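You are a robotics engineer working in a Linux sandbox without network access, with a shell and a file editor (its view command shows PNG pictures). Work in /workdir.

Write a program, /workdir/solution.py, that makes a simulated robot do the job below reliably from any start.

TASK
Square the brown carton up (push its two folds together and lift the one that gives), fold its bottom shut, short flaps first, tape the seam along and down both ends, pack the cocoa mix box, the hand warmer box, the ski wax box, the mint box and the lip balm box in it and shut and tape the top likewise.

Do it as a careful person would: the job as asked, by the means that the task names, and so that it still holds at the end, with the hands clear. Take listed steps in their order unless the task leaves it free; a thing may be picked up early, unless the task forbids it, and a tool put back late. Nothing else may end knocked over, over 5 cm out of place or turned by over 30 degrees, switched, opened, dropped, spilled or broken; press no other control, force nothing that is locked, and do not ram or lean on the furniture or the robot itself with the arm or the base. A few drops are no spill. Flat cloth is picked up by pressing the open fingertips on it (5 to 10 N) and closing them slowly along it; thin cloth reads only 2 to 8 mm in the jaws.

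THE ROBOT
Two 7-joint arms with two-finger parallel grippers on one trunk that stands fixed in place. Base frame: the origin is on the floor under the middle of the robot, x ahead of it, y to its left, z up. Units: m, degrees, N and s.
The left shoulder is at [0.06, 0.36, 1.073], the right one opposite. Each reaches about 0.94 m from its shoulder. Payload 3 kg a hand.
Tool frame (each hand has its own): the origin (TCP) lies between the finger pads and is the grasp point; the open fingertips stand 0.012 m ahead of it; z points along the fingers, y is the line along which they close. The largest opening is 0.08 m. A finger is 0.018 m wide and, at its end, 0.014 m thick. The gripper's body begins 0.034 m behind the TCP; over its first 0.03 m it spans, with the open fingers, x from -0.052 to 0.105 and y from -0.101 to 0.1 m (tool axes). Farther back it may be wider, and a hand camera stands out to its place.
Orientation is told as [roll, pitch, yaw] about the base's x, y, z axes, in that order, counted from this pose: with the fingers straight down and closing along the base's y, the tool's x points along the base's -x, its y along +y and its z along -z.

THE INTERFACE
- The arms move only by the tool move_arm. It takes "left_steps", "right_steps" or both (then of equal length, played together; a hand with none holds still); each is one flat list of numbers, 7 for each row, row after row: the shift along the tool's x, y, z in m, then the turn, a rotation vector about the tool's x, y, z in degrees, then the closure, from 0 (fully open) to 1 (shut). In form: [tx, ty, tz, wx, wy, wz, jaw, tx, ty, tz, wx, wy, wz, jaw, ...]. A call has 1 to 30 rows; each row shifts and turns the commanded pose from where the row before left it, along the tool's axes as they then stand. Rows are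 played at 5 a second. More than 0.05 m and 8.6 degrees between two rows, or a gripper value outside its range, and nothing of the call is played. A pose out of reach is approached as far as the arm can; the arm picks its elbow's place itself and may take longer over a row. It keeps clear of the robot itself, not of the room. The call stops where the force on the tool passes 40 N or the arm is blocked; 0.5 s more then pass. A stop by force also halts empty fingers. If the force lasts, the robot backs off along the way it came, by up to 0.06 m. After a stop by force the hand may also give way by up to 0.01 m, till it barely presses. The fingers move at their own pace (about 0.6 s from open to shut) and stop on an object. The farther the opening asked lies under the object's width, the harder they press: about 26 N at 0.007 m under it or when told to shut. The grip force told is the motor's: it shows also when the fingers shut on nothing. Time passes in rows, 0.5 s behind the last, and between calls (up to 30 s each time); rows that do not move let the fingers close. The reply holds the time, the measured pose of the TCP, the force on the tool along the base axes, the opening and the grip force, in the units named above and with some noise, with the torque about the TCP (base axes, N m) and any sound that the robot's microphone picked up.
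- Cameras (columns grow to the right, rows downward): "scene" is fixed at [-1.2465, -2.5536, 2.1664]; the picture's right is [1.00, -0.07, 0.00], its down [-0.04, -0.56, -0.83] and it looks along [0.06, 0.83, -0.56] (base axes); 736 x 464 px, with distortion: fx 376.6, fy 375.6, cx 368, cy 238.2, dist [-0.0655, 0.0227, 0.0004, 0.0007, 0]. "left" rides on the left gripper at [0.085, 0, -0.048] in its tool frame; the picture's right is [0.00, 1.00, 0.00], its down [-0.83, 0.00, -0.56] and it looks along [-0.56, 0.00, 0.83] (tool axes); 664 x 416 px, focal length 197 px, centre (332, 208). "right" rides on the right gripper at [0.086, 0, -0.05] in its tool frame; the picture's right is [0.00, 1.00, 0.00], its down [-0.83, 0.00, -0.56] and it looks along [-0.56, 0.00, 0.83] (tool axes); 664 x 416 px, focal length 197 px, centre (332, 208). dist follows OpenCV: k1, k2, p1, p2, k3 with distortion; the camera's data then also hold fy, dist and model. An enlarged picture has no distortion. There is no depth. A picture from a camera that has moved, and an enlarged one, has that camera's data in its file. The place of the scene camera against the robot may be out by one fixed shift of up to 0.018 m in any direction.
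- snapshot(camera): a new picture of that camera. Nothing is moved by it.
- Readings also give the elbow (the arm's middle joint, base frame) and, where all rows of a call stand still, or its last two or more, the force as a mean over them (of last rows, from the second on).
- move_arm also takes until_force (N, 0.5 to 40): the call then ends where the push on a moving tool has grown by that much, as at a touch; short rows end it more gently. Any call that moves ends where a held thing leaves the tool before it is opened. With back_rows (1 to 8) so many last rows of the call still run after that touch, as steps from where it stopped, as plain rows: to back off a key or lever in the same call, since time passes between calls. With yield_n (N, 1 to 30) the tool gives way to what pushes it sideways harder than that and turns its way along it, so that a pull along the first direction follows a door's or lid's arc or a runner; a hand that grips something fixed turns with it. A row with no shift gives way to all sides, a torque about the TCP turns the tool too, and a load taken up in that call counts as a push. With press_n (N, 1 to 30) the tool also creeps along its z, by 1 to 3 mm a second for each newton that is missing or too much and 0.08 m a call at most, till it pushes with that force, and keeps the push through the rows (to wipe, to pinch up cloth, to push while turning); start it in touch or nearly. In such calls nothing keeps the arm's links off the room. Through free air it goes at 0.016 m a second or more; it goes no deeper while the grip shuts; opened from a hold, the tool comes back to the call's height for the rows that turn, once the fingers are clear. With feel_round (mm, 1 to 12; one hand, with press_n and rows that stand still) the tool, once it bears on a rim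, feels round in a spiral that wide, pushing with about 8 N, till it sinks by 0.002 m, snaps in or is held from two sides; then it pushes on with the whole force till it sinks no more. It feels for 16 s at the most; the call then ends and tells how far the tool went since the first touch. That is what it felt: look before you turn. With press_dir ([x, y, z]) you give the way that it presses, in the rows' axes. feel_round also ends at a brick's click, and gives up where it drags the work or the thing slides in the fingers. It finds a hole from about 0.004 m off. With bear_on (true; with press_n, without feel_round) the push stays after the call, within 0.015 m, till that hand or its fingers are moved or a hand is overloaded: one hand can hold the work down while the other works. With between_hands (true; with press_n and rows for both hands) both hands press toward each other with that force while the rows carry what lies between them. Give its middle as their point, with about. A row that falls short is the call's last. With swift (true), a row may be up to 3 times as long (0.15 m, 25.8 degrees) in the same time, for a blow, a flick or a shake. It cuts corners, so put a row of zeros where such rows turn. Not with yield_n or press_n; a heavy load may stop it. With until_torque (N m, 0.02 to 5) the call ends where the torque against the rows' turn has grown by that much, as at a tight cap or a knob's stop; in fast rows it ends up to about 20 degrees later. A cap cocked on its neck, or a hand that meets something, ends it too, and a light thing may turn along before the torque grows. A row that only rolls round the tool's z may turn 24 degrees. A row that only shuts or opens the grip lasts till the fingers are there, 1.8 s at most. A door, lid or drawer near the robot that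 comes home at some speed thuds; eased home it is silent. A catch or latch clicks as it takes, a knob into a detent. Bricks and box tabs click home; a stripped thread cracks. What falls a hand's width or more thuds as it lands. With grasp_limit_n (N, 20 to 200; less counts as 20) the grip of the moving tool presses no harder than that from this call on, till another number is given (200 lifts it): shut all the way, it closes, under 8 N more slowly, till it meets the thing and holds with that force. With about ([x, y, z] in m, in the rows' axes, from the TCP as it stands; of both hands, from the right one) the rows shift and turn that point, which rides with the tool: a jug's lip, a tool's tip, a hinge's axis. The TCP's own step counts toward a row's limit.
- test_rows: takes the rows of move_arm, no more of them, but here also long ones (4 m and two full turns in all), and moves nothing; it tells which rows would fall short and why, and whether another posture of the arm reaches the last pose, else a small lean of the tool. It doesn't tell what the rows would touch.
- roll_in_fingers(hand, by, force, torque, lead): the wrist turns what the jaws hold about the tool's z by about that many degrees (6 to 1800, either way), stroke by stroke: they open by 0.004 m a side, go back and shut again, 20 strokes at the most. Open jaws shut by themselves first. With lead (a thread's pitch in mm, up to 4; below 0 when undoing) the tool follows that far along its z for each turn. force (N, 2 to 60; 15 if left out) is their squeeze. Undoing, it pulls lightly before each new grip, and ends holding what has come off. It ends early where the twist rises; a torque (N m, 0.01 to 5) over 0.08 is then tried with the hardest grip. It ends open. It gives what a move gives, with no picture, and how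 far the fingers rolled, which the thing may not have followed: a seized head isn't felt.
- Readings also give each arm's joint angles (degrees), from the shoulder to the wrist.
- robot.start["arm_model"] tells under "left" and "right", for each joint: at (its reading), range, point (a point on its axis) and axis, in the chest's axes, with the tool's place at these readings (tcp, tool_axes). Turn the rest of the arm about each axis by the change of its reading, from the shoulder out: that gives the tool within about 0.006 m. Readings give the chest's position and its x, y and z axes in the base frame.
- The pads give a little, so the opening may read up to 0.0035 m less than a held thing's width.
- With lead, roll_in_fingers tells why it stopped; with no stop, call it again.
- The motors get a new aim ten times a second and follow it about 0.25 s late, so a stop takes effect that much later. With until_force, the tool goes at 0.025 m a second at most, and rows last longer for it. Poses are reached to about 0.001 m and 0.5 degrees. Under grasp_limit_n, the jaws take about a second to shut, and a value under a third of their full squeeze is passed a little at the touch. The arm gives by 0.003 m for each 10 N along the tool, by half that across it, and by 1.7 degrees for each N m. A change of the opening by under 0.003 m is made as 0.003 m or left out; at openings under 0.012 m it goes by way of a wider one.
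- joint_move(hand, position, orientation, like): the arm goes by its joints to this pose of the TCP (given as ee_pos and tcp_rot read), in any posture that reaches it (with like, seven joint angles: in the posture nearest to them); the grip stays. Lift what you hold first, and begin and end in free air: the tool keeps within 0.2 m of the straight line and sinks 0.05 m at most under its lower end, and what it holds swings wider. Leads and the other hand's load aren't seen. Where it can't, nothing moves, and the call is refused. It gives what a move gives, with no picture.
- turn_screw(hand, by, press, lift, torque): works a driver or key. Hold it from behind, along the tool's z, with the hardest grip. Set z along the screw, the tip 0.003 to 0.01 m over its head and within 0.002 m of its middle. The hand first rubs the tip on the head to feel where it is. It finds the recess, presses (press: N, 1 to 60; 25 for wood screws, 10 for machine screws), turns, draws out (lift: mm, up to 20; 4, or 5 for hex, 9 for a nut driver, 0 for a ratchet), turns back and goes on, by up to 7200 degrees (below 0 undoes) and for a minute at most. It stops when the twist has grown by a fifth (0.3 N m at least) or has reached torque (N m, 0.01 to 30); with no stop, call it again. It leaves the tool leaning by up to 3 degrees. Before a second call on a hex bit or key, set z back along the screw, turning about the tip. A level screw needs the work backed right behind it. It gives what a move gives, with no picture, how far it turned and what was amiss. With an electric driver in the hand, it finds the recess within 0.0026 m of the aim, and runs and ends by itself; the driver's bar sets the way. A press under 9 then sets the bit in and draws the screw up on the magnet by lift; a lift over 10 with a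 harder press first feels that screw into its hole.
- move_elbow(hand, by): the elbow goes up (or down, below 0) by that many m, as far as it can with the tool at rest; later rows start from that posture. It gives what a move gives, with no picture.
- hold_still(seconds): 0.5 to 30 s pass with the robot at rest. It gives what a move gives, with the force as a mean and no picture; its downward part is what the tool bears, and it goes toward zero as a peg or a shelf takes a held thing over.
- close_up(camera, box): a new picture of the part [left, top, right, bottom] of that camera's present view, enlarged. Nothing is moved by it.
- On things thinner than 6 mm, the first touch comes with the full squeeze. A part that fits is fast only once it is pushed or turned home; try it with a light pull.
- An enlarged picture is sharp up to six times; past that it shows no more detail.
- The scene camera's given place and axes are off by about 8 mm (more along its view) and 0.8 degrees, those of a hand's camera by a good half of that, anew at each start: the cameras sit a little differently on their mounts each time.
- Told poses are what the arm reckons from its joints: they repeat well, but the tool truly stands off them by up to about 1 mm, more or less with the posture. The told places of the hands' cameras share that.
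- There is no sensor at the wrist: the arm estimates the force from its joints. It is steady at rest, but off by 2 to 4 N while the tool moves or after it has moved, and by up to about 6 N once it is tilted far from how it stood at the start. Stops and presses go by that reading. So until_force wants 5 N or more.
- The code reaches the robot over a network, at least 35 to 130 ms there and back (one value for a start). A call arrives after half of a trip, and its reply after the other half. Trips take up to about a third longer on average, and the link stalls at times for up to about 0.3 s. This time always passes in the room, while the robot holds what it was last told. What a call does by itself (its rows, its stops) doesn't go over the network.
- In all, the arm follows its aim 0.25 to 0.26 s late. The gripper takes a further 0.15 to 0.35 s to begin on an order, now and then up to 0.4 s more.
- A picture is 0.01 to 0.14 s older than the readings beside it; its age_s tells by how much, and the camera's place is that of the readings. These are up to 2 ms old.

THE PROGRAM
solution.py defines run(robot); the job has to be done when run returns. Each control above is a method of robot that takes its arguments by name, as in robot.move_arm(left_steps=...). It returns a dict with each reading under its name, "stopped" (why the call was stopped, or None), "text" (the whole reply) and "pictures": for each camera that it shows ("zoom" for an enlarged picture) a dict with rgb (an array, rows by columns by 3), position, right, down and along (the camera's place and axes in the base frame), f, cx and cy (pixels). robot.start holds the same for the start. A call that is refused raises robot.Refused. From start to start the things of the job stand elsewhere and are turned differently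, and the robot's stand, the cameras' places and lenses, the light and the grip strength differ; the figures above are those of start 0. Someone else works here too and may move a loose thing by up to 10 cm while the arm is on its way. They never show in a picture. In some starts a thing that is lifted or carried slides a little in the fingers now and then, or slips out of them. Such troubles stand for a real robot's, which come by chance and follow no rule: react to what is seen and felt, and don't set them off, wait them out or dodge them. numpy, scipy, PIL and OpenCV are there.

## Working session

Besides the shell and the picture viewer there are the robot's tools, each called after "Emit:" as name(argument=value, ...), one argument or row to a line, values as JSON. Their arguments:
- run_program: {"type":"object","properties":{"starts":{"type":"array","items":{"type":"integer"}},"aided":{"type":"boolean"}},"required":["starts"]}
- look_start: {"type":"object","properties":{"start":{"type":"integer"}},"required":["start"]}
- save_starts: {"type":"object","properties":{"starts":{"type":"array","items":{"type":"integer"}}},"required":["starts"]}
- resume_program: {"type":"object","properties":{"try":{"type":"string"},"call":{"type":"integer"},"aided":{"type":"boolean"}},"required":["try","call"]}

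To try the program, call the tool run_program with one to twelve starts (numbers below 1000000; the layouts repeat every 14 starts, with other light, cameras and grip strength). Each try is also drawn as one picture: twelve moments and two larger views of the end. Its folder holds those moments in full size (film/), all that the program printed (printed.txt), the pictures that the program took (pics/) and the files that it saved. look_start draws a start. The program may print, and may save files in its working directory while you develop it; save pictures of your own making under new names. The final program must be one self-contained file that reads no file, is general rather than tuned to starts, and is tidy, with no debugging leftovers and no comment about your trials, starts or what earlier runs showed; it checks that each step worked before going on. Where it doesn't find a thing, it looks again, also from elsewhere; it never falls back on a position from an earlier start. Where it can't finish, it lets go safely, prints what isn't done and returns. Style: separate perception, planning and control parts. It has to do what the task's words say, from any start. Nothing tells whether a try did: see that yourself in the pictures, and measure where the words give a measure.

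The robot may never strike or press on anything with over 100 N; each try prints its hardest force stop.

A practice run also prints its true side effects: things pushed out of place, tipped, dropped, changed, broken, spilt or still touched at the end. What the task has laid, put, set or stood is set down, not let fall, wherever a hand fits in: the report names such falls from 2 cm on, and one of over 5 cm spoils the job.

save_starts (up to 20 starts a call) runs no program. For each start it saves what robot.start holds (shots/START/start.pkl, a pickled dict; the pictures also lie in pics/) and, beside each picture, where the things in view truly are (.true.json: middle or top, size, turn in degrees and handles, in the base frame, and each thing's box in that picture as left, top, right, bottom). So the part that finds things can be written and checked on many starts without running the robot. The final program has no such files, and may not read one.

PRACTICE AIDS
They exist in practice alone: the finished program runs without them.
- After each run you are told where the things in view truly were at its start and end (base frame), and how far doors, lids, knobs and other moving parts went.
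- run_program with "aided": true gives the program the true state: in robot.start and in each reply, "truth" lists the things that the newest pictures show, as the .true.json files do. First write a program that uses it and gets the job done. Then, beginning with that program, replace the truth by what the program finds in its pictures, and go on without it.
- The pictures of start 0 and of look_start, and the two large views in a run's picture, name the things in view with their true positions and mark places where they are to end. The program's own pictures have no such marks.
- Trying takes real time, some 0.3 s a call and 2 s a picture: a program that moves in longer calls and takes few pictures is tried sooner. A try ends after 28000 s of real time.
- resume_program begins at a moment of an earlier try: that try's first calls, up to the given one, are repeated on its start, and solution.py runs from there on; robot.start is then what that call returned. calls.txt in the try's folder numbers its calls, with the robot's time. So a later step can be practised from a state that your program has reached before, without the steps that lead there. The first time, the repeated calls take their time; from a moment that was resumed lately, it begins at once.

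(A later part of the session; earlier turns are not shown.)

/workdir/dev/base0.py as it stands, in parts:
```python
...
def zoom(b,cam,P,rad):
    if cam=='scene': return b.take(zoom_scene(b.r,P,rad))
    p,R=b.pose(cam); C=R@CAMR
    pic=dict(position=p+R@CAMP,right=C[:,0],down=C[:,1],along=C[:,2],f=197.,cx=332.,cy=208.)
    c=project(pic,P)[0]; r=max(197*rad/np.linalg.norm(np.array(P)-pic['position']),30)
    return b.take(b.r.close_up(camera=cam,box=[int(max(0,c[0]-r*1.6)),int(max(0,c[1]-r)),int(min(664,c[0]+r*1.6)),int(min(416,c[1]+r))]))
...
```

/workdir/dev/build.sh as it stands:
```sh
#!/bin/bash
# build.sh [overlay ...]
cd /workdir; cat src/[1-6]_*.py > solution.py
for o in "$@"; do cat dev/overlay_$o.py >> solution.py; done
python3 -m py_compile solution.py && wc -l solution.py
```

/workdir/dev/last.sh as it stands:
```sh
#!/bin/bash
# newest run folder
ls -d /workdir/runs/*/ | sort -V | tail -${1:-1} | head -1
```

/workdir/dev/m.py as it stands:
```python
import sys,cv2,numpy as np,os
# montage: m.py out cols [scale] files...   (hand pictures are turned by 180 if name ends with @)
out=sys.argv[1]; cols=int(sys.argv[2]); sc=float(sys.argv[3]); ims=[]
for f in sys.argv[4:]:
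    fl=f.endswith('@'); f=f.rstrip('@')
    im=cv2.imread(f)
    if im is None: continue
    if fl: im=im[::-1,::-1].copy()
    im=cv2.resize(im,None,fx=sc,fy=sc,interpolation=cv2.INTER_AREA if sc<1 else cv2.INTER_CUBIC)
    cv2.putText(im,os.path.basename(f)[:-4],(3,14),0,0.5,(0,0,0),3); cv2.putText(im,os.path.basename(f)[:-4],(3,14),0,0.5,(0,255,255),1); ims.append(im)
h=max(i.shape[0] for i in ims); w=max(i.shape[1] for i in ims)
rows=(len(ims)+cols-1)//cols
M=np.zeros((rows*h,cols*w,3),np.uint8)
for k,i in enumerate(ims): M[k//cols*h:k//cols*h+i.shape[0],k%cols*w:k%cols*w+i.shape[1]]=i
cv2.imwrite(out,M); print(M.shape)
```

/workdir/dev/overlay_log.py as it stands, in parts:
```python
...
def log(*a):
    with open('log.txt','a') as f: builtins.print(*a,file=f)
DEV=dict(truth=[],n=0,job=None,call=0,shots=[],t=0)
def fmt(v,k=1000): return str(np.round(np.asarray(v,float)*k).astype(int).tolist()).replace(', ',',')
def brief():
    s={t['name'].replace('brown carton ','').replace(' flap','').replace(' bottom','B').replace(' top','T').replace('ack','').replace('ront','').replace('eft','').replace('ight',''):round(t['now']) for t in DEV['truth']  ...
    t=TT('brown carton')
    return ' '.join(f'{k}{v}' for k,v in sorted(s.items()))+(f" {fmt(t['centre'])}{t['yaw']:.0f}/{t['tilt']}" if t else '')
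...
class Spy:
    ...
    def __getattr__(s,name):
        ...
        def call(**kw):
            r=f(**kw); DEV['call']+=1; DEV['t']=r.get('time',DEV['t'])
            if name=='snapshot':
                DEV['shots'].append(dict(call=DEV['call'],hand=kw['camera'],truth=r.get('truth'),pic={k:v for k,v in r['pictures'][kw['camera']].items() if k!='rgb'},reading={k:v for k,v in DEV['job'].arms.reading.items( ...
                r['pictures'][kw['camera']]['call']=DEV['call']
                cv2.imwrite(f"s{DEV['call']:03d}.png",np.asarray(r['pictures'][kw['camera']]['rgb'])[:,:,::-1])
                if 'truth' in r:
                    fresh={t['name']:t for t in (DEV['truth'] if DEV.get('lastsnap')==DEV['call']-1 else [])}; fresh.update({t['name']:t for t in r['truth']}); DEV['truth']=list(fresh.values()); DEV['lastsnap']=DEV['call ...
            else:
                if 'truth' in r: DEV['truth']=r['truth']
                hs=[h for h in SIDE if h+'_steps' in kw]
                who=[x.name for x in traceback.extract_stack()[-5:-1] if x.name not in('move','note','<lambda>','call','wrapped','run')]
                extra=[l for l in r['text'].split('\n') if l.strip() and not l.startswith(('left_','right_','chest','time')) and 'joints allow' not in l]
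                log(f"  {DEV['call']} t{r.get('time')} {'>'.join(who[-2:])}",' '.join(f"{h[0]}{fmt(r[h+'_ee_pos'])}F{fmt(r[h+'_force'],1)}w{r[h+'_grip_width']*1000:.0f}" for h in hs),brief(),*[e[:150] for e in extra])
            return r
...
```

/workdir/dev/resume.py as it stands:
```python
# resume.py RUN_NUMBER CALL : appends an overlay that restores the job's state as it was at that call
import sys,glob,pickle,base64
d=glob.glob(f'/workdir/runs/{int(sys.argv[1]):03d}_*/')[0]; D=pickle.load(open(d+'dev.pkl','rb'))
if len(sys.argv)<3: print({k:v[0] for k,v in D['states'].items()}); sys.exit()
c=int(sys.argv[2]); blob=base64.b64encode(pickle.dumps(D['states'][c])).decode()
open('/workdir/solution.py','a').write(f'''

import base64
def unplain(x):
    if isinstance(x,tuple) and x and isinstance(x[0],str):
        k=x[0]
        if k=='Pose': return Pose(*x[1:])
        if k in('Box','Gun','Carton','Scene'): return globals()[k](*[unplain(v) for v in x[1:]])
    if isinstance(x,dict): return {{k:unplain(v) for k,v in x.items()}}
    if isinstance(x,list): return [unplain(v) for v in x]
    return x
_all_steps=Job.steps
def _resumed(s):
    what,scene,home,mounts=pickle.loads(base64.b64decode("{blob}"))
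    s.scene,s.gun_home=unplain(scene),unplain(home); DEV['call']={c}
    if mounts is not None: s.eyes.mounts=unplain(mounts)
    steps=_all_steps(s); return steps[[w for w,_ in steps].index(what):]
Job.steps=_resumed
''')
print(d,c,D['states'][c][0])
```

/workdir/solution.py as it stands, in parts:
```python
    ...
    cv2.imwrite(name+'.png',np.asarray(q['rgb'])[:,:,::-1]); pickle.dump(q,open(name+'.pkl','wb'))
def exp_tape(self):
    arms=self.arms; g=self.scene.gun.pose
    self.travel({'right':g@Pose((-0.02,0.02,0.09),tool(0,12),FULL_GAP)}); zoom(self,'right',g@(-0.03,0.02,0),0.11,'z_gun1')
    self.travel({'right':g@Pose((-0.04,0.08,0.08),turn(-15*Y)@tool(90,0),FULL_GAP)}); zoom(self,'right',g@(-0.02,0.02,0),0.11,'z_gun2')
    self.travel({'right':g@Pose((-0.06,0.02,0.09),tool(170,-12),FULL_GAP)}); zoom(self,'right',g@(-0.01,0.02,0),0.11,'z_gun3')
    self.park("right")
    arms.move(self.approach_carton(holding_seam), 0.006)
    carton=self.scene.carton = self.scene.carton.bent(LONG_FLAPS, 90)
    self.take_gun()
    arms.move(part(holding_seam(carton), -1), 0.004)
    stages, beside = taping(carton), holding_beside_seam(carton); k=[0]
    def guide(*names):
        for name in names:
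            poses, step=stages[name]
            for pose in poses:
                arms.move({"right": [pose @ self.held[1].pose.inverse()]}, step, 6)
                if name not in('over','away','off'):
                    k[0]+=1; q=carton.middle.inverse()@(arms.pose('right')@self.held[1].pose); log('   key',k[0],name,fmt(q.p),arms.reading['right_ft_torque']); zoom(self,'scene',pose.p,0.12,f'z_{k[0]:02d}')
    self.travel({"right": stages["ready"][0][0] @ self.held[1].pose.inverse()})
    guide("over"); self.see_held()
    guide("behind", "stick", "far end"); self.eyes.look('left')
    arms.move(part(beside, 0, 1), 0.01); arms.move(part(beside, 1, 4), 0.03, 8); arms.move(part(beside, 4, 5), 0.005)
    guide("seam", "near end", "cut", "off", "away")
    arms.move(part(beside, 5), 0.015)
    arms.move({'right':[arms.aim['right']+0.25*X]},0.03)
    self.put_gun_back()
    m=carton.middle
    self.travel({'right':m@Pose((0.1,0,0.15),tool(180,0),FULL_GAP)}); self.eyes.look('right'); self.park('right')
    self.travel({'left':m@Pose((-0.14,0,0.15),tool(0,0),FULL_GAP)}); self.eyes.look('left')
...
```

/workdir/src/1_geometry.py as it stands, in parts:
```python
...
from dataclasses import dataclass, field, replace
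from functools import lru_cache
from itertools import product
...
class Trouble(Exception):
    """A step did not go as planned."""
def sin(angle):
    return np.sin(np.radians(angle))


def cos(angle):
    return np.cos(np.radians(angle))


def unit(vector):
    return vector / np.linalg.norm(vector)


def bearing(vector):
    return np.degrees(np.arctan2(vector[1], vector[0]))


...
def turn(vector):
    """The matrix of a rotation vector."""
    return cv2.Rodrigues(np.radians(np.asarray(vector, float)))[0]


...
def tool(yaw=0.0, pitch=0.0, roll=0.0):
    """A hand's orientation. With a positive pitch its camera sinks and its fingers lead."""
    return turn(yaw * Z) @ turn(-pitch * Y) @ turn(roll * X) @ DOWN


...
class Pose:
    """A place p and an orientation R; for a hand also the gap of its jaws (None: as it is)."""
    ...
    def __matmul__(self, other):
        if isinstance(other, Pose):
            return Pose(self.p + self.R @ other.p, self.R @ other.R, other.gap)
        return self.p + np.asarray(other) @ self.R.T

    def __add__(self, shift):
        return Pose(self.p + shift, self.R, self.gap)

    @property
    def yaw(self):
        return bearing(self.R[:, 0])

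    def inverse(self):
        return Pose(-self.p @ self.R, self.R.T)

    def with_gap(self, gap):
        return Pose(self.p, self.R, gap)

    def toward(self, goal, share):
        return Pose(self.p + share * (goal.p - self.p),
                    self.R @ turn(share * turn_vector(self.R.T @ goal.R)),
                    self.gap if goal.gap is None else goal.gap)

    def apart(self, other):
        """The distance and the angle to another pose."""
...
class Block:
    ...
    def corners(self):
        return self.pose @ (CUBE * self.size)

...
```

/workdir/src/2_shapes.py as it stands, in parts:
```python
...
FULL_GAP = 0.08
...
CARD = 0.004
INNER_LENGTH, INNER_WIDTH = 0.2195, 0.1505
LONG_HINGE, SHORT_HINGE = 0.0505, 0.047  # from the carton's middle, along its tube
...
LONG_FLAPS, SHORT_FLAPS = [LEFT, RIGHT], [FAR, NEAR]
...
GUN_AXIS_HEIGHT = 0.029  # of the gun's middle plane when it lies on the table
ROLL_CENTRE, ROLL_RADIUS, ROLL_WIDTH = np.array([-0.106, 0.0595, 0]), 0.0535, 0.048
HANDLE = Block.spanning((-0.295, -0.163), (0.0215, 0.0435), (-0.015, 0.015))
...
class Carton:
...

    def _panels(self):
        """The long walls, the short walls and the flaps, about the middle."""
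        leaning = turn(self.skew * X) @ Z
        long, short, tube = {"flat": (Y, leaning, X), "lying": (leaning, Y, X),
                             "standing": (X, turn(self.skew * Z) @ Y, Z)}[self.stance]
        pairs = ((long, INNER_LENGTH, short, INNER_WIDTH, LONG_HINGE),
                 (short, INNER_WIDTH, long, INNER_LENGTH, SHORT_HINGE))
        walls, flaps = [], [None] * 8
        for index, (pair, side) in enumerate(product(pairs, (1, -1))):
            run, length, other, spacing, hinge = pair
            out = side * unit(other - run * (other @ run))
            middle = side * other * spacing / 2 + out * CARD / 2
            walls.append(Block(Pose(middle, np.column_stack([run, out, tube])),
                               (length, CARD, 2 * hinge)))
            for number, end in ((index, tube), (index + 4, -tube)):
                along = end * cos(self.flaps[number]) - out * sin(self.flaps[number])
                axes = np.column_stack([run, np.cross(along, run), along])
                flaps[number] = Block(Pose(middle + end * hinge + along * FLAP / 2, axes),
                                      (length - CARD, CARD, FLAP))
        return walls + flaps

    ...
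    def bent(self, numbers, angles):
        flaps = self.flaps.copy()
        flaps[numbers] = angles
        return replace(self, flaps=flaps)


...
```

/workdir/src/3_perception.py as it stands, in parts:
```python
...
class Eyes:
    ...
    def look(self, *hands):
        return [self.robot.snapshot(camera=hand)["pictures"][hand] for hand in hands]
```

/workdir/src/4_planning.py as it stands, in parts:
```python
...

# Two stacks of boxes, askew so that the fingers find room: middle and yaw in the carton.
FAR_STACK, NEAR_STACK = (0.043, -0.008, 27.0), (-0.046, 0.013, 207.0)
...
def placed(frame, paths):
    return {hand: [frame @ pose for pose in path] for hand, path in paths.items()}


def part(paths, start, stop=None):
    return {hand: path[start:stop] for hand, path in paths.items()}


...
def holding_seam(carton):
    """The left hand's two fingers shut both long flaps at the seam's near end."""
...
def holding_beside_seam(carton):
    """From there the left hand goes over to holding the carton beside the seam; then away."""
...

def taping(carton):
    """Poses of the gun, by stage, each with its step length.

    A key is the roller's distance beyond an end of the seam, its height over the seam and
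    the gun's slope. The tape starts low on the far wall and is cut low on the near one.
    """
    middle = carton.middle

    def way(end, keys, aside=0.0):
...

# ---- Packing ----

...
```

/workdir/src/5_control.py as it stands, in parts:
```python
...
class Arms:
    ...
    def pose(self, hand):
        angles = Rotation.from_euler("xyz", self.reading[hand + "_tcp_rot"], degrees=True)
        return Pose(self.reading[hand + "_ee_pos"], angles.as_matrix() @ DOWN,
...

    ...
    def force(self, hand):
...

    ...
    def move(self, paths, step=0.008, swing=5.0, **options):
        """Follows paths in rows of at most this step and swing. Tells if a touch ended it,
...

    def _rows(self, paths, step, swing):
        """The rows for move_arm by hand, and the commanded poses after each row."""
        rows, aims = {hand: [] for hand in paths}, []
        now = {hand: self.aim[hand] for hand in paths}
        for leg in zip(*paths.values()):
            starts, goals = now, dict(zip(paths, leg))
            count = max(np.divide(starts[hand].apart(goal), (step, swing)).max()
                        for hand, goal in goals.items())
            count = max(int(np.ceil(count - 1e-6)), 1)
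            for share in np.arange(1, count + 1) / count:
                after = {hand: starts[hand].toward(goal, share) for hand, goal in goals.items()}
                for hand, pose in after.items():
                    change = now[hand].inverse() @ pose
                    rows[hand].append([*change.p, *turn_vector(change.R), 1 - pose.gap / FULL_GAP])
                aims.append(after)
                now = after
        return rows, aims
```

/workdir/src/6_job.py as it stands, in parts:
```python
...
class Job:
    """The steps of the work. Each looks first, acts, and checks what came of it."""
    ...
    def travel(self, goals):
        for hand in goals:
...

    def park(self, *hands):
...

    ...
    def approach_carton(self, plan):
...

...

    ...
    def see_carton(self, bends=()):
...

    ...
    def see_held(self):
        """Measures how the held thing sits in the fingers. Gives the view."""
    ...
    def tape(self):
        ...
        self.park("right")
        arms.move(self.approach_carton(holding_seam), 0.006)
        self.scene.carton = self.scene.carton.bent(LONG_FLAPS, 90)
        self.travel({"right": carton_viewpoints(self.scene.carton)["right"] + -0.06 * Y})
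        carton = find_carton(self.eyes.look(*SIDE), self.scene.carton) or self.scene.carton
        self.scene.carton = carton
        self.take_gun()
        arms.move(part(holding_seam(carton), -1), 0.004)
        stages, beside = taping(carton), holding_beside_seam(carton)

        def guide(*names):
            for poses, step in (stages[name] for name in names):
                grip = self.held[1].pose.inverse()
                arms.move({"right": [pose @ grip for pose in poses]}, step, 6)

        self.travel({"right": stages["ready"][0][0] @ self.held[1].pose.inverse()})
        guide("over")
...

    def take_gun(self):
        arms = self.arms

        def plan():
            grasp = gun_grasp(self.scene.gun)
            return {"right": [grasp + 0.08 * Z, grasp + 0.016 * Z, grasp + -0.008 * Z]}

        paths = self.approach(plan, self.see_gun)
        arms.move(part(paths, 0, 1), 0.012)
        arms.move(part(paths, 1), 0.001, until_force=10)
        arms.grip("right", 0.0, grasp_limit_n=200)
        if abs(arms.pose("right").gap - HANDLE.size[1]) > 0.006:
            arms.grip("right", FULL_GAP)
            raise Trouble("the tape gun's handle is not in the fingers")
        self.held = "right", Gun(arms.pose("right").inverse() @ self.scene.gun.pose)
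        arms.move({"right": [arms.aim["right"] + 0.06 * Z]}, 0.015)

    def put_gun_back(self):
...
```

View /workdir/v/a.png

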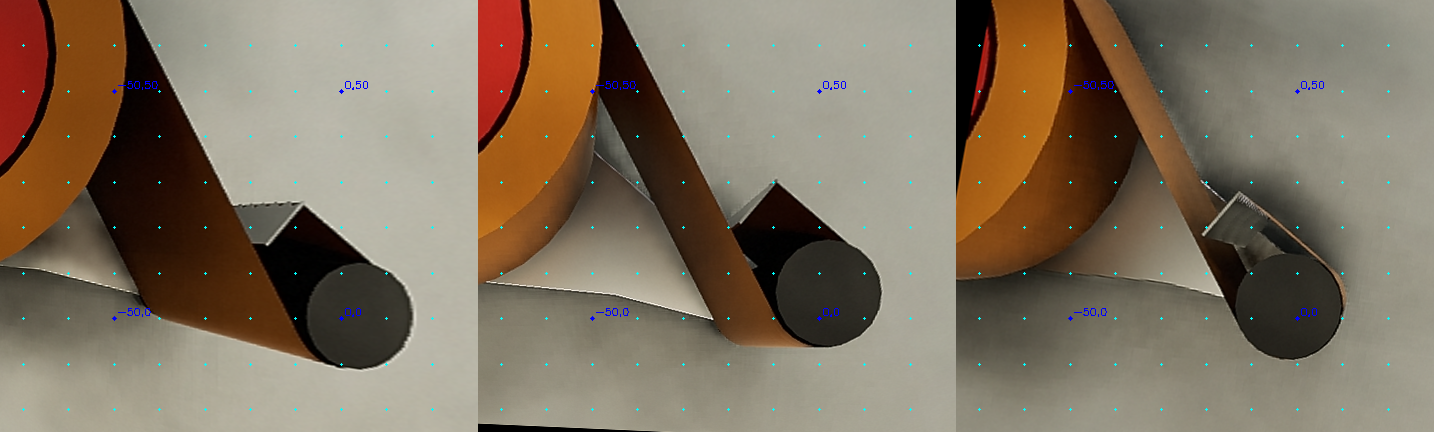

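```bash
cd /workdir; python3 - <<'E'
p='dev/overlay_log.py'; s=open(p).read()
s=s.replace("""w{r[h+'_grip_width']*1000:.0f}" for h in hs),brief()""","""w{r[h+'_grip_width']*1000:.0f}"+(' q'+fmt(r[h+'_joint angles'],1) if DEV.get('q') else '') for h in hs),brief()""")
s=s.replace("""and abs(t['now'])>1 and""","""and abs(t['now'])>2 and abs(t['now']-90)>1.5 and""")
open(p,'w').write(s)
s=open('dev/overlay_exp.py').read()
s=s[:s.index('def exp_tape')]
open('dev/overlay_zoom.py','w').write(s)
E
cat > dev/overlay_exp.py <<'E'


def exp_tape(self):
    arms=self.arms; DEV['q']=1
    self.park("right")
    arms.move(self.approach_carton(holding_seam), 0.006)
    carton=self.scene.carton = self.scene.carton.bent(LONG_FLAPS, 90)
    self.take_gun()
    arms.move(part(holding_seam(carton), -1), 0.004)
    beside = holding_beside_seam(carton); m=carton.middle; H=INNER_LENGTH/2+CARD; TOP=LONG_HINGE+CARD/2
    def gun(x,z,slope,aside=0): return m@Pose((x,aside,TOP+z),turn(slope*Y)@turn(90*X))@self.held[1].pose.inverse()
    def go(keys,step,pic=None):
        arms.move({'right':[gun(*k) for k in keys]},step,6)
        q=m.inverse()@(arms.pose('right')@self.held[1].pose); log('     roller',fmt(q.p-TOP*Z),'cmd',fmt(keys[-1][:2]),keys[-1][2],'F',fmt(arms.force('right')@m.R,1),'slope %.1f'%-bearing(q.R[[0,2],0]))
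        if pic: zoom(self,'scene',m@(keys[-1][0],0,TOP+keys[-1][1]),0.12,pic)
    def press(x,z,slope,dx,dz,force):
        go([(x,z,slope)],0.003); rest=arms.force('right')@m.R
        for k in range(1,14):
            go([(x+k*dx,z+k*dz,slope)],0.002)
            if (rest-arms.force('right')@m.R)@unit(np.array([dx,0,dz]))>force: break
        return x+k*dx,z+k*dz
    self.travel({"right": gun(H+0.035,0.1,100,-0.25)})
    go([(H+0.035,0.08,100)],0.03); self.see_held()
    go([(H+0.035,-0.06,100),(H+0.022,-0.06,100)],0.012)
    x,_=press(H+0.019,-0.06,100,-0.002,0,7); 
    go([(x,-0.03,100)],0.005); go([(x,-0.005,100)],0.005,'z_01')
    for a in (20,45,70): go([(H-0.004+(x-H+0.004)*cos(a),-0.002+0.014*sin(a),100-a/6)],0.003)
    go([(H-0.012,0.012,85)],0.003,'z_02')
    go([(H-0.02,0.015,80)],0.003)
    _,z=press(H-0.02,0.014,80,0,-0.0015,7)
    go([(H-0.05,z,75)],0.005);go([(H-0.09,z,75)],0.005,'z_03')
    arms.move(part(beside, 0, 1), 0.01); arms.move(part(beside, 1, 4), 0.03, 8); arms.move(part(beside, 4, 5), 0.005)
    go([(-H+0.06,z,65)],0.008); go([(-H+0.01,z,52)],0.008); go([(-H+0.002,z,48)],0.004)
    for a in (25,50,75): go([(-H+0.002-0.013*sin(a),-0.002+(z+0.002)*cos(a),48-a/7)],0.003)
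    go([(-H-0.013,-0.012,33)],0.003,'z_04'); go([(-H-0.016,-0.016,30)],0.003)
    x,_=press(-H-0.014,-0.016,30,0.002,0,7)
    go([(x,-0.04,30)],0.005); go([(x,-0.06,30)],0.005,'z_05')
    for s in (38,44,50,56,62):
        arms.heard=''; go([(x-0.008,-0.06,s)],0.004)
        if 'snap' in arms.heard: break
    go([(-H-0.04,-0.06,s)],0.005,'z_06'); go([(-H-0.04,0.07,52)],0.015)
    go([(0,0.07,75)],0.03); go([(0.08,0.07,85,-0.25)],0.03)
    arms.move(part(beside, 5), 0.015)
    self.put_gun_back()
    self.park('left')
    self.travel({'right':m@Pose((0.1,0,0.13),tool(180,0),FULL_GAP)}); self.eyes.look('right'); self.park('right')
    self.travel({'left':m@Pose((-0.14,0,0.13),tool(0,0),FULL_GAP)}); self.eyes.look('left')
Job.tape=exp_tape
E
dev/build.sh log truth zoom exp; python3 dev/resume.py 46 308
```

```text
1413 solution.py
/workdir/runs/046_start5/ 308 tape the top
```

Emit:
resume_program(
  try="046_start5",
  call=308,
  aided=true,
)

```text
start 5: the program ran to its end; ended at 838 s after 102 calls; force stops 0; side effects: none; picture: runs/049_start5/film.png
truly, at the start (base frame, m): brown carton middle [0.722, -0.046, 0.742], turned -89.0 degrees; cocoa mix box middle [0.803, 0.141, 0.758], turned 126.0 degrees; brown carton inside top [0.678, -0.047, 0.818], turned -89.0 degrees; hand warmer box middle [0.748, 0.326, 0.758], turned 120.0 degrees; ski wax box middle [0.673, 0.176, 0.754], turned -122.0 degrees; mint box middle [0.762, -0.386, 0.752], turned -169.0 degrees; lip balm box middle [0.857, -0.359, 0.751], turned 71.0 degrees; brown carton back bottom flap middle [0.637, -0.198, 0.751], turned to 0.0 degrees (shut 90.0, open 0.0); brown carton back wall middle [0.725, -0.196, 0.751], turned to 178.0 degrees (shut 90.0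, open 0.0); brown carton back top flap middle [0.814, -0.194, 0.751], turned to 0.0 degrees (shut 90.0, open 0.0); brown carton front bottom flap middle [0.634, -0.048, 0.742], turned to 0.0 degrees (shut 90.0, open 0.0); brown carton left bottom flap middle [0.637, -0.013, 0.748], turned to 0.0 degrees (shut 90.0, open 0.0); brown carton left wall middle [0.722, -0.011, 0.748], turned to 2.0 degrees (shut 90.0, open 0.0); brown carton left top flap middle [0.807, -0.01, 0.748], turned to 0.0 degrees (shut 90.0, open 0.0); brown carton front top flap middle [0.811, -0.045, 0.742], turned to 0.0 degrees (shut 90.0, open 0.0); red tape gun middle [0.712, -0.542, 0.769], turned 4.0 degrees
truly, at the end (base frame, m): brown carton middle [0.683, 0.017, 0.792], turned -15.0 degrees; red tape gun middle [0.712, -0.542, 0.769], turned 4.0 degrees; brown carton back top flap middle [0.654, -0.095, 0.843], turned to 90.2 degrees (shut 90.0, open 0.0); brown carton front top flap middle [0.673, -0.02, 0.843], turned to 90.2 degrees (shut 90.0, open 0.0); brown carton back wall middle [0.644, -0.132, 0.792], turned to 90.1 degrees (shut 90.0, open 0.0); brown carton left top flap middle [0.592, -0.039, 0.839], turned to 89.9 degrees (shut 90.0, open 0.0); brown carton left wall middle [0.555, -0.03, 0.792], turned to 89.9 degrees (shut 90.0, open 0.0); brown carton right top flap middle [0.735, -0.076, 0.839], turned to 89.9 degrees (shut 90.0, open 0.0)
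truly, parts that move: brown carton back bottom flap turns from 90 (shut) to 0 (open) degrees: 0 at the start, 0 to 90 on the way, 90 at the end; brown carton back wall turns from 90 (shut) to 0 (open) degrees: 178 at the start, 90.1 to 178 on the way, 90.1 at the end; brown carton back top flap turns from 90 (shut) to 0 (open) degrees: 0 at the start, 0 to 90.3 on the way, 90.2 at the end; brown carton front bottom flap turns from 90 (shut) to 0 (open) degrees: 0 at the start, 0 to 0 on the way, 0 at the end; brown carton left bottom flap turns from 90 (shut) to 0 (open) degrees: 0 at the start, 0 to 89.7 on the way, 89.7 at the end; brown carton left wall turns from 90 (shut) to 0 (open) degrees: 2 at the start, 2 to 89.9 on the way, 89.9 at the end; brown carton left top flap turns from 90 (shut) to 0 (open) degrees: 0 at the start, 0 to 90 on the way, 89.9 at the end; brown carton front top flap turns from 90 (shut) to 0 (open) degrees: 0 at the start, 0 to 90.3 on the way, 90.2 at the end
```

```bash
cd /workdir; R=$(dev/last.sh); cat ${R}log.txt | tail -n +14 | sed 's/^ *[0-9]* t[0-9.]* [a-z_>]*go r\[[^]]*\]F\[[^]]*\]//; s/\[68[01],1[67],792\]-15.90//' | cut -c1-200 | paste -sd' \n' | cut -c1-260 | tr -s ' '; python3 dev/m.py v/a.png 3 0.66 $R/z_0?.png $(ls $R/s*.png | tail -2 | sed 's/$/@/')
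```

```text
 321 t704.7 exp_tape l[590,-39,859]F[-7,0,26]w55 q[-85,-57,128,111,98,10,-40] 322 t709.8 exp_tape>travel r[804,-345,1115]F[3,-1,-6]w22 q[-9,38,-7,78,85,89,74] 
w22 q[8,51,-2,59,88,68,82] roller [151,-1,82] cmd [149,80] 100 F [3,-3,-6] slope 99.6
 see held: tape gun[806,-101,924] yaw166.2 tilt90 moved[3,0,3] [0,-1,0] w22 q[6,59,2,62,91,66,70] 
 roller [139,0,-59] cmd [136,-60] 100 F [3,-2,-6] slope 99.8 w22 q[8,58,0,63,93,67,69] 
 roller [135,-1,-58] cmd [133,-60] 100 F [3,-1,-7] slope 99.8 w22 q[8,58,0,64,93,67,69] 
 roller [134,0,-58] cmd [131,-60] 100 F [4,-1,-6] slope 99.8 w22 q[8,57,0,65,93,67,68] 
 roller [131,0,-58] cmd [129,-60] 100 F [2,-1,-5] slope 99.8 w22 q[8,57,0,66,93,67,68] 
 roller [129,-1,-59] cmd [127,-60] 100 F [2,-2,-6] slope 99.8 w22 q[8,56,0,67,93,67,68] 
 roller [127,0,-58] cmd [125,-60] 100 F [3,-2,-6] slope 99.8 w22 q[8,56,0,68,94,67,67] 
 roller [125,-1,-58] cmd [123,-60] 100 F [4,-2,-5] slope 99.6 w22 q[8,56,0,68,94,67,66] 
 roller [125,0,-59] cmd [121,-60] 100 F [5,-2,-6] slope 99.2 w22 q[8,55,0,69,94,67,66] 
 roller [125,0,-59] cmd [119,-60] 100 F [5,-2,-5] slope 98.8 w22 q[8,55,0,69,94,66,65] heard: rip
 roller [124,0,-59] cmd [117,-60] 100 F [6,-2,-5] slope 98.5 w22 q[8,54,1,70,94,66,65] 
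 roller [123,-1,-59] cmd [115,-60] 100 F [6,-2,-6] slope 98.4 w22 q[8,54,1,71,94,66,64] 
 roller [121,-1,-59] cmd [113,-60] 100 F [6,-1,-6] slope 98.3 w22 q[8,54,1,72,94,66,64] 
 roller [119,-1,-59] cmd [111,-60] 100 F [7,-2,-6] slope 98.3 w22 q[8,53,1,72,94,66,64] 
 roller [118,-1,-59] cmd [109,-60] 100 F [7,-2,-7] slope 98.2 w23 q[8,53,1,73,94,66,63] 
 roller [116,0,-59] cmd [107,-60] 100 F [7,-2,-6] slope 98.2 w23 q[8,50,1,74,94,66,66] heard: snap, rip
 roller [114,0,-29] cmd [107,-30] 100 F [7,0,-8] slope 98.3 w23 q[8,47,1,75,93,66,67] heard: rip
 roller [114,0,-4] cmd [107,-5] 100 F [6,-1,-7] slope 98.4 w23 q[8,44,2,78,93,65,64] heard: rip
 roller [110,0,6] cmd [107,3] 96.66666666666667 F [4,-1,-4] slope 95.8 w22 q[8,41,2,82,94,64,59] 
 roller [110,1,10] cmd [108,8] 92.5 F [3,-1,-5] slope 92.0 w22 q[8,38,2,86,96,62,54] 
 roller [109,0,13] cmd [109,11] 88.33333333333333 F [2,-2,-7] slope 88.2 w22 q[8,35,3,91,97,62,49] 
 roller [102,0,14] cmd [102,12] 85 F [3,-1,-5] slope 84.9 w22 q[9,31,4,97,99,60,41] 
 roller [95,0,17] cmd [94,15] 80 F [2,-1,-7] slope 79.6 w22 q[9,31,4,97,99,60,41] 
 roller [95,1,16] cmd [94,14] 80 F [1,-1,-7] slope 79.6 w22 q[9,31,4,97,99,60,41] 
 roller [96,1,15] cmd [94,12] 80 F [2,-1,-6] slope 79.6 w22 q[9,31,4,97,99,60,41] 
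 roller [95,1,13] cmd [94,11] 80 F [3,-2,-5] slope 79.6 w22 q[9,31,4,97,99,60,41] 
 roller [95,1,13] cmd [94,10] 80 F [3,0,1] slope 79.6 w22 q[10,25,6,107,104,58,31] heard: rip, rip
 roller [66,-1,13] cmd [64,10] 75 F [3,-2,0] slope 74.5 w22 q[10,20,7,114,107,58,27] heard: rip
 roller [26,0,13] cmd [24,10] 75 F [3,-1,2] slope 74.4 353 t748.0 exp_tape l[579,-36,899]F[-4,-1,-2]w56 q[-80,-52,123,116,89,10,-34] 
 354 t751.7 exp_tape l[679,5,875]F[-2,0,2]w0 q[-132,-54,139,86,91,85,-39] 355 t753.2 exp_tape l[678,4,861]F[-8,2,16]w0 q[-132,-56,139,86,92,85,-40] 
w22 q[13,8,11,132,120,55,8] heard: rip, rip roller [-51,0,13] cmd [-54,10] 65 F [3,-3,2] slope 64.3
w22 q[17,0,14,144,134,56,-15] heard: rip, rip roller [-100,0,13] cmd [-104,10] 52 F [4,-2,-2] slope 50.8
w22 q[18,-1,16,147,137,56,-21] roller [-110,1,12] cmd [-112,10] 48 F [1,-1,-1] slope 47.3
w22 q[19,-1,16,149,140,57,-26] roller [-117,0,9] cmd [-117,8] 44.42857142857143 F [2,-1,-5] slope 44.5
w22 q[20,0,17,150,143,58,-32] roller [-121,1,6] cmd [-122,5] 40.857142857142854 F [2,-2,-6] slope 40.7
w22 q[20,1,18,151,146,60,-38] roller [-124,1,2] cmd [-124,1] 37.285714285714285 F [0,-2,-3] slope 37.4
w22 q[21,4,18,152,148,64,-47] heard: rip roller [-126,1,-11] cmd [-127,-12] 33 F [1,-2,-5] slope 32.9
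w22 q[21,6,18,153,150,66,-51] roller [-129,2,-15] cmd [-130,-16] 30 F [2,-2,-6] slope 30.1
w22 q[21,6,18,153,150,66,-52] roller [-126,1,-15] cmd [-128,-16] 30 F [2,-2,-6] slope 29.6
w22 q[21,6,18,153,150,66,-52] roller [-126,2,-15] cmd [-126,-16] 30 F [0,-2,-6] slope 30.0
w22 q[21,6,18,153,149,66,-51] roller [-125,2,-17] cmd [-124,-16] 30 F [-1,-1,-6] slope 30.5
w22 q[21,6,18,152,149,66,-51] [682,16,792]-15/90 heard: rip roller [-124,2,-17] cmd [-122,-16] 30 F [-3,-2,-6] slope 30.7
w22 q[20,7,18,152,148,66,-50] [682,16,792]-15/90 roller [-122,2,-17] cmd [-120,-16] 30 F [-4,-1,-6] slope 30.7
w22 q[20,7,18,152,148,66,-50] [682,16,792]-15/90 roller [-121,2,-17] cmd [-118,-16] 30 F [-3,-2,-6] slope 30.8
w23 q[20,7,17,152,148,66,-50] [682,16,792]-15/90 roller [-119,2,-18] cmd [-116,-16] 30 F [-4,-1,-5] slope 30.9
w23 q[20,7,17,152,148,65,-50] [682,16,792]-15/90 roller [-117,2,-18] cmd [-114,-16] 30 F [-4,-2,-6] slope 30.9
w24 q[20,7,17,152,147,65,-50] [682,16,792]-15/90 roller [-115,2,-18] cmd [-112,-16] 30 F [-4,-2,-4] slope 30.9
w24 q[20,7,17,151,147,65,-50] [682,16,792]-15/90 roller [-113,2,-18] cmd [-110,-16] 30 F [-4,-2,-5] slope 31.0
w24 q[20,7,17,151,147,65,-50] [682,16,792]-15/90 roller [-111,2,-18] cmd [-108,-16] 30 F [-3,-2,-4] slope 31.0
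w24 q[20,8,17,151,146,65,-49] [682,16,792]-15/90 roller [-109,2,-19] cmd [-106,-16] 30 F [-2,-3,-5] slope 31.1
w25 q[20,8,17,151,146,65,-49] [682,16,792]-15/90 roller [-107,2,-18] cmd [-104,-16] 30 F [-3,-3,-4] slope 31.1
w25 q[20,8,16,150,146,65,-49] [682,16,792]-15/90 roller [-105,2,-18] cmd [-102,-16] 30 F [-3,-3,-4] slope 31.1
w25 q[19,12,16,150,146,68,-52] [682,16,792]-15/90 heard: rip, snap, rip roller [-105,2,-42] cmd [-102,-40] 30 F [-3,-1,-6] slope 30.9
w25 q[22,16,13,149,146,70,-54] [682,16,792]-15/90 heard: rip roller [-104,1,-62] cmd [-102,-60] 30 F [-3,-2,-5] slope 30.9
w24 q[21,13,13,148,144,66,-44] [682,16,792]-15/90 roller [-108,1,-59] cmd [-110,-60] 38 F [0,-2,-7] slope 37.7
w24 q[20,11,13,147,141,64,-34] [682,16,792]-15/90 roller [-113,2,-59] cmd [-110,-60] 44 F [-4,-2,-3] slope 44.4
w24 q[19,10,13,145,137,62,-25] [683,16,792]-15/90 roller [-116,3,-58] cmd [-110,-60] 50 F [-10,-2,2] slope 50.5
w26 q[18,10,13,143,133,61,-16] [683,16,792]-15/90 roller [-115,5,-55] cmd [-110,-60] 56 F [-13,-2,10] slope 56.4
w26 q[16,10,12,140,130,60,-7] [683,16,792]-15/90 roller [-118,7,-53] cmd [-110,-60] 62 F [-14,-2,12] slope 62.9
w26 q[18,7,14,146,136,60,-11] [683,16,792]-15/90 roller [-151,1,-58] cmd [-154,-60] 62 F [3,-2,-6] slope 61.6
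w25 q[21,-13,17,149,136,49,-7] [683,16,792]-15/90 heard: snap roller [-153,1,71] cmd [-154,70] 52 F [1,-2,-6] slope 51.7
w24 q[12,11,7,118,106,56,33] [683,16,792]-15/90 roller [1,1,73] cmd [0,70] 75 F [3,-1,-6] slope 74.4
w23 q[-7,17,-7,110,85,83,48] [683,16,792]-15/90 roller [82,-249,73] cmd [80,70] 85 F [2,-2,-4] slope 84.6
 389 t805.0 exp_tape l[687,33,940]F[-3,0,0]w0 q[-132,-48,135,88,87,89,-36] [683,17,792]-15/90 390 t810.0 put_gun_back>travel r[676,-562,806]F[1,-1,-5]w22 q[1,39,-19,110,32,28,-46] [683,17,792]-15/90
 see held: tape gun[858,-582,814] yaw4.3 tilt2 moved[1,-1,-5] [0,1,0] 392 t811.6 exp_tape>put_gun_back r[675,-562,772]F[0,-2,-6]w22 q[-3,42,-15,109,36,23,-49] [683,17,792]-15/90
 393 t814.4 exp_tape>put_gun_back r[674,-562,757]F[0,-2,-4]w22 q[-4,44,-13,108,36,21,-50] [683,17,792]-15/90 stopped in row 11 (right hand): the force on the tool changed by as much as was asked; th 394 t815.7 put_gun_back>grip r[675,-562,757]F[1,-2,-1]w48
 395 t817.5 exp_tape>put_gun_back r[674,-562,836]F[2,0,-3]w48 q[0,34,-18,112,31,28,-45] [683,17,792]-15/90 see gun: tape gun[857,-583,769] yaw4.0 tilt0 
 397 t820.3 park>travel l[560,280,1079]F[-1,-1,1]w80 q[-75,-36,74,124,36,72,-18] [683,17,792]-15/90 398 t825.9 exp_tape>travel r[758,-84,921]F[1,0,-2]w80 q[14,46,11,72,-9,63,-139] [683,17,792]-15/90
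 400 t831.7 park>travel r[561,-401,1080]F[0,0,0]w80 q[8,-8,-12,126,-2,61,-3] [683,17,792]-15/90 401 t834.7 exp_tape>travel l[526,-21,922]F[-3,-1,1]w80 q[-79,-47,110,112,51,61,-8] [683,17,792]-15/90
 403 t837.8 park>travel l[559,281,1080]F[-1,-1,1]w80 q[-75,-36,73,124,36,72,-18] r[560,-400,1080]F[-1,-1,-1]w80 q[8,-8,-12,127,-2,62,-3] [683,17,792]-15/90 END call 403 t 837.8 real 314 cpu 2
(912, 1458, 3)
```

View /workdir/v/a.png

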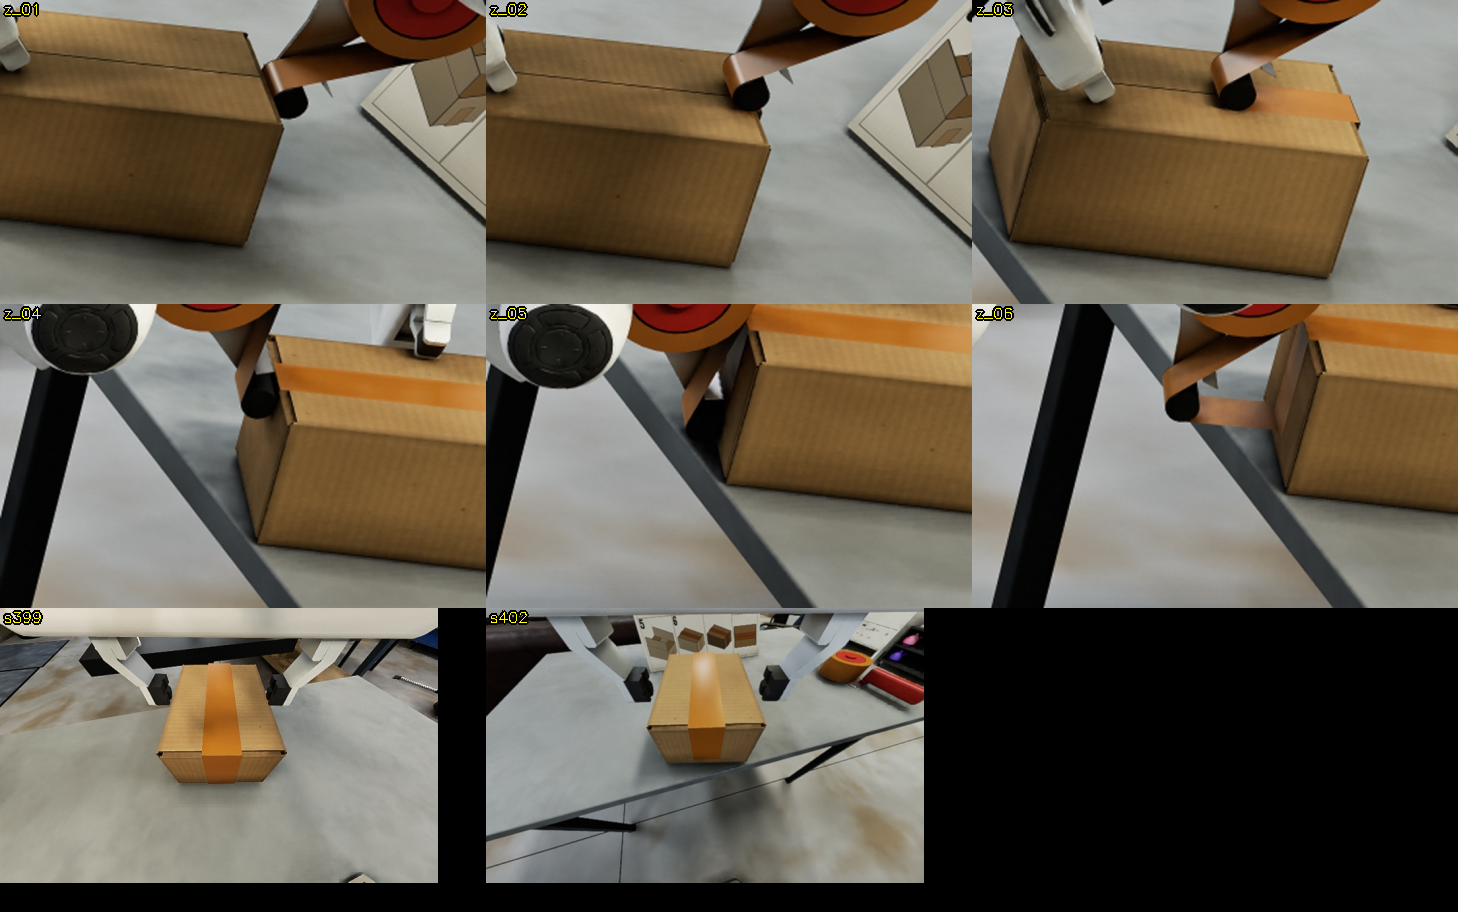

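```bash
cd /workdir; python3 - <<'E'
p='src/1_geometry.py'; s=open(p).read()
s=s.replace("from functools import lru_cache","from functools import cached_property, lru_cache")
open(p,'w').write(s)
p='src/2_shapes.py'; s=open(p).read()
s=s.replace('''    @property
    def middle(self):
        return self.pose + Z * -min(p.corners()[:, 2].min() for p in self._panels())

    def blocks(self):
        panels = self._panels()
        middle = self.pose + Z * -min(p.corners()[:, 2].min() for p in panels)
        return [panel.placed(middle) for panel in panels]
''','''    @cached_property
    def middle(self):
        return self.pose + Z * -min(panel.corners()[:, 2].min() for panel in self._panels)

    def blocks(self):
        return [panel.placed(self.middle) for panel in self._panels]
''').replace("    def _panels(self):","    @cached_property\n    def _panels(self):")
s=s.replace("ROLL_CENTRE, ROLL_RADIUS","ROLLER_RADIUS = 0.012\nROLL_CENTRE, ROLL_RADIUS",1)
open(p,'w').write(s)

p='src/4_planning.py'; s=open(p).read()
a=s.index("def taping(carton):"); b=s.index("# ---- Packing ----")
s=s[:a]+'''def gun_at(carton, along, height, slope, aside=0.0):
    """The gun's pose for a key: its roller's place along the seam and over it, its slope.

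    The roller lays tape while the gun stands at 10 to 125 degrees to a face; at about 135
    the blade cuts.
    """
    return carton.middle @ Pose((along, aside, LONG_HINGE + CARD / 2 + height),
                                turn(slope * Y) @ turn(90 * X))


def to_far_wall():
    return [(SEAM_END + 0.035, 0.08, FAR_SLOPE), (SEAM_END + 0.035, -TAPE_DOWN, FAR_SLOPE),
            (SEAM_END + ROLLER_RADIUS + 0.008, -TAPE_DOWN, FAR_SLOPE)]


def over_far_edge(along):
    """From where the roller presses on the far wall, up and on to just over the seam."""
    edge = SEAM_END - 0.004
    arc = [(edge + (along - edge) * cos(angle), 0.014 * sin(angle) - 0.002, FAR_SLOPE)
           for angle in (0, 20, 45, 70)]
    return [*arc, (SEAM_END - 0.012, 0.013, 95), (SEAM_END - 0.02, 0.019, 85)]


def along_seam(height):
    """At the height at which the roller presses: the far half, and the near half with the
    way over the edge to just before the near wall."""
    arc = [(0.002 - SEAM_END - 0.014 * sin(angle), (height + 0.002) * cos(angle) - 0.002,
            48 - angle / 6) for angle in (0, 25, 50, 75)]
    return ([(SEAM_END - 0.05, height, 75), (SEAM_END - 0.09, height, 75)],
            [(0.06 - SEAM_END, height, 65), (0.01 - SEAM_END, height, 52), *arc,
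             (-SEAM_END - ROLLER_RADIUS - 0.007, -0.012, NEAR_SLOPE)])


def down_near_wall(along):
    """From where the roller presses on the near wall: down, the cut, and away."""
    return ([(along, -TAPE_DOWN, NEAR_SLOPE)], [(along, -TAPE_DOWN, 53)],
            [(-SEAM_END - 0.045, -TAPE_DOWN, 53), (-SEAM_END - 0.045, 0.07, 53), (0, 0.07, 75)])


'''+s[b:]
s=s.replace("""# Two stacks of boxes""","""SEAM_END = INNER_LENGTH / 2 + CARD
TAPE_DOWN = 0.058  # how far the tape runs down the end walls
FAR_SLOPE, NEAR_SLOPE = 103.0, 27.0  # of the gun on these walls
GUN_READY = (0.1, 0.09, 90.0, -0.25)  # the key at which the gun comes and goes

# Two stacks of boxes""")
open(p,'w').write(s)

p='src/5_control.py'; s=open(p).read()
s=s.replace('''    def _rows(self''','''    def press(self, hand, direction, force, most, step=0.002):
        """Feels forward, from at least two steps off, until the hand pushes with a force
        or has gone as far as it may. Gives how far it went."""
        start, pushes = self.aim[hand], []
        for gone in np.arange(step, most + step / 2, step):
            self.move({hand: [start + gone * direction] * 4})  # still rows give a mean force
            pushes.append(-self.force(hand) @ direction)
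            if len(pushes) > 2 and pushes[-1] - np.mean(pushes[:2]) > force:
                break
        return gone

    def _rows(self''')
open(p,'w').write(s)

p='src/6_job.py'; s=open(p).read()
a=s.index("        stages, beside = taping"); b=s.index("    def take_gun(self):")
s=s[:a]+'''        whole = self.lay_strip(carton)
        self.put_gun_back()
        if self.see_carton(LONG_FLAPS).flaps[LONG_FLAPS].min() < 82:
            raise Trouble("the tape does not hold the flaps")
        if not whole:
            raise Trouble("the tape has not gone on in one piece")

    def lay_strip(self, carton):
        """Rolls tape up the far wall, along the seam and down the near wall, feeling for
        each of these faces. Tells if it was heard to run in one piece up to the cut."""
        arms, beside, forward = self.arms, holding_beside_seam(carton), carton.pose.R @ X

        def hand_at(key):
            return gun_at(carton, *key) @ self.held[1].pose.inverse()

        def guide(keys, step):
            arms.heard = ""
            arms.move({"right": [hand_at(key) for key in keys]}, step, 6)
            return arms.heard

        self.travel({"right": hand_at(GUN_READY)})
        keys = to_far_wall()
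        guide(keys[:1], 0.03)
        self.see_held()
        guide(keys, 0.012)
        along = keys[-1][0] - arms.press("right", -forward, 2.5, 0.018) - 0.003
        guide([(along, -TAPE_DOWN, FAR_SLOPE), (along, 0.01 - TAPE_DOWN, FAR_SLOPE)], 0.003)
        keys = over_far_edge(along)
        sounds = [guide(keys, 0.005)]
        far_half, near_half = along_seam(keys[-1][1] - arms.press("right", -Z, 6, 0.018, 0.0015))
        sounds.append(guide(far_half, 0.006))
        arms.move(part(beside, 0, 1), 0.01)
        arms.move(part(beside, 1, 4), 0.03, 8)
        arms.move(part(beside, 4, 5), 0.005)
        sounds.append(guide(near_half, 0.007))
        along = near_half[-1][0] + arms.press("right", forward, 3.5, 0.014) + 0.001
        down, cut, away = down_near_wall(along)
        sounds.append(guide([(along, *near_half[-1][1:]), *down], 0.005))
        guide(cut, 0.012)
        guide(away[:2], 0.012)
        guide([*away[2:], GUN_READY], 0.03)
        arms.move(part(beside, 5), 0.015)
        return all("rip" in sound and "snap" not in sound for sound in sounds)

'''+s[b:]
open(p,'w').write(s)
E
cat > dev/overlay_exp.py <<'E'


_tape=Job.tape
def exp_tape(self):
    try: _tape(self)
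    finally:
        if not self.held:
            m=self.scene.carton.middle; self.park('left')
            self.travel({'right':m@Pose((0.1,0,0.13),tool(180,0),FULL_GAP)}); self.eyes.look('right'); self.park('right')
            self.travel({'left':m@Pose((-0.14,0,0.13),tool(0,0),FULL_GAP)}); self.eyes.look('left')
Job.tape=exp_tape
E
dev/build.sh log truth exp
```

```text
1409 solution.py
```

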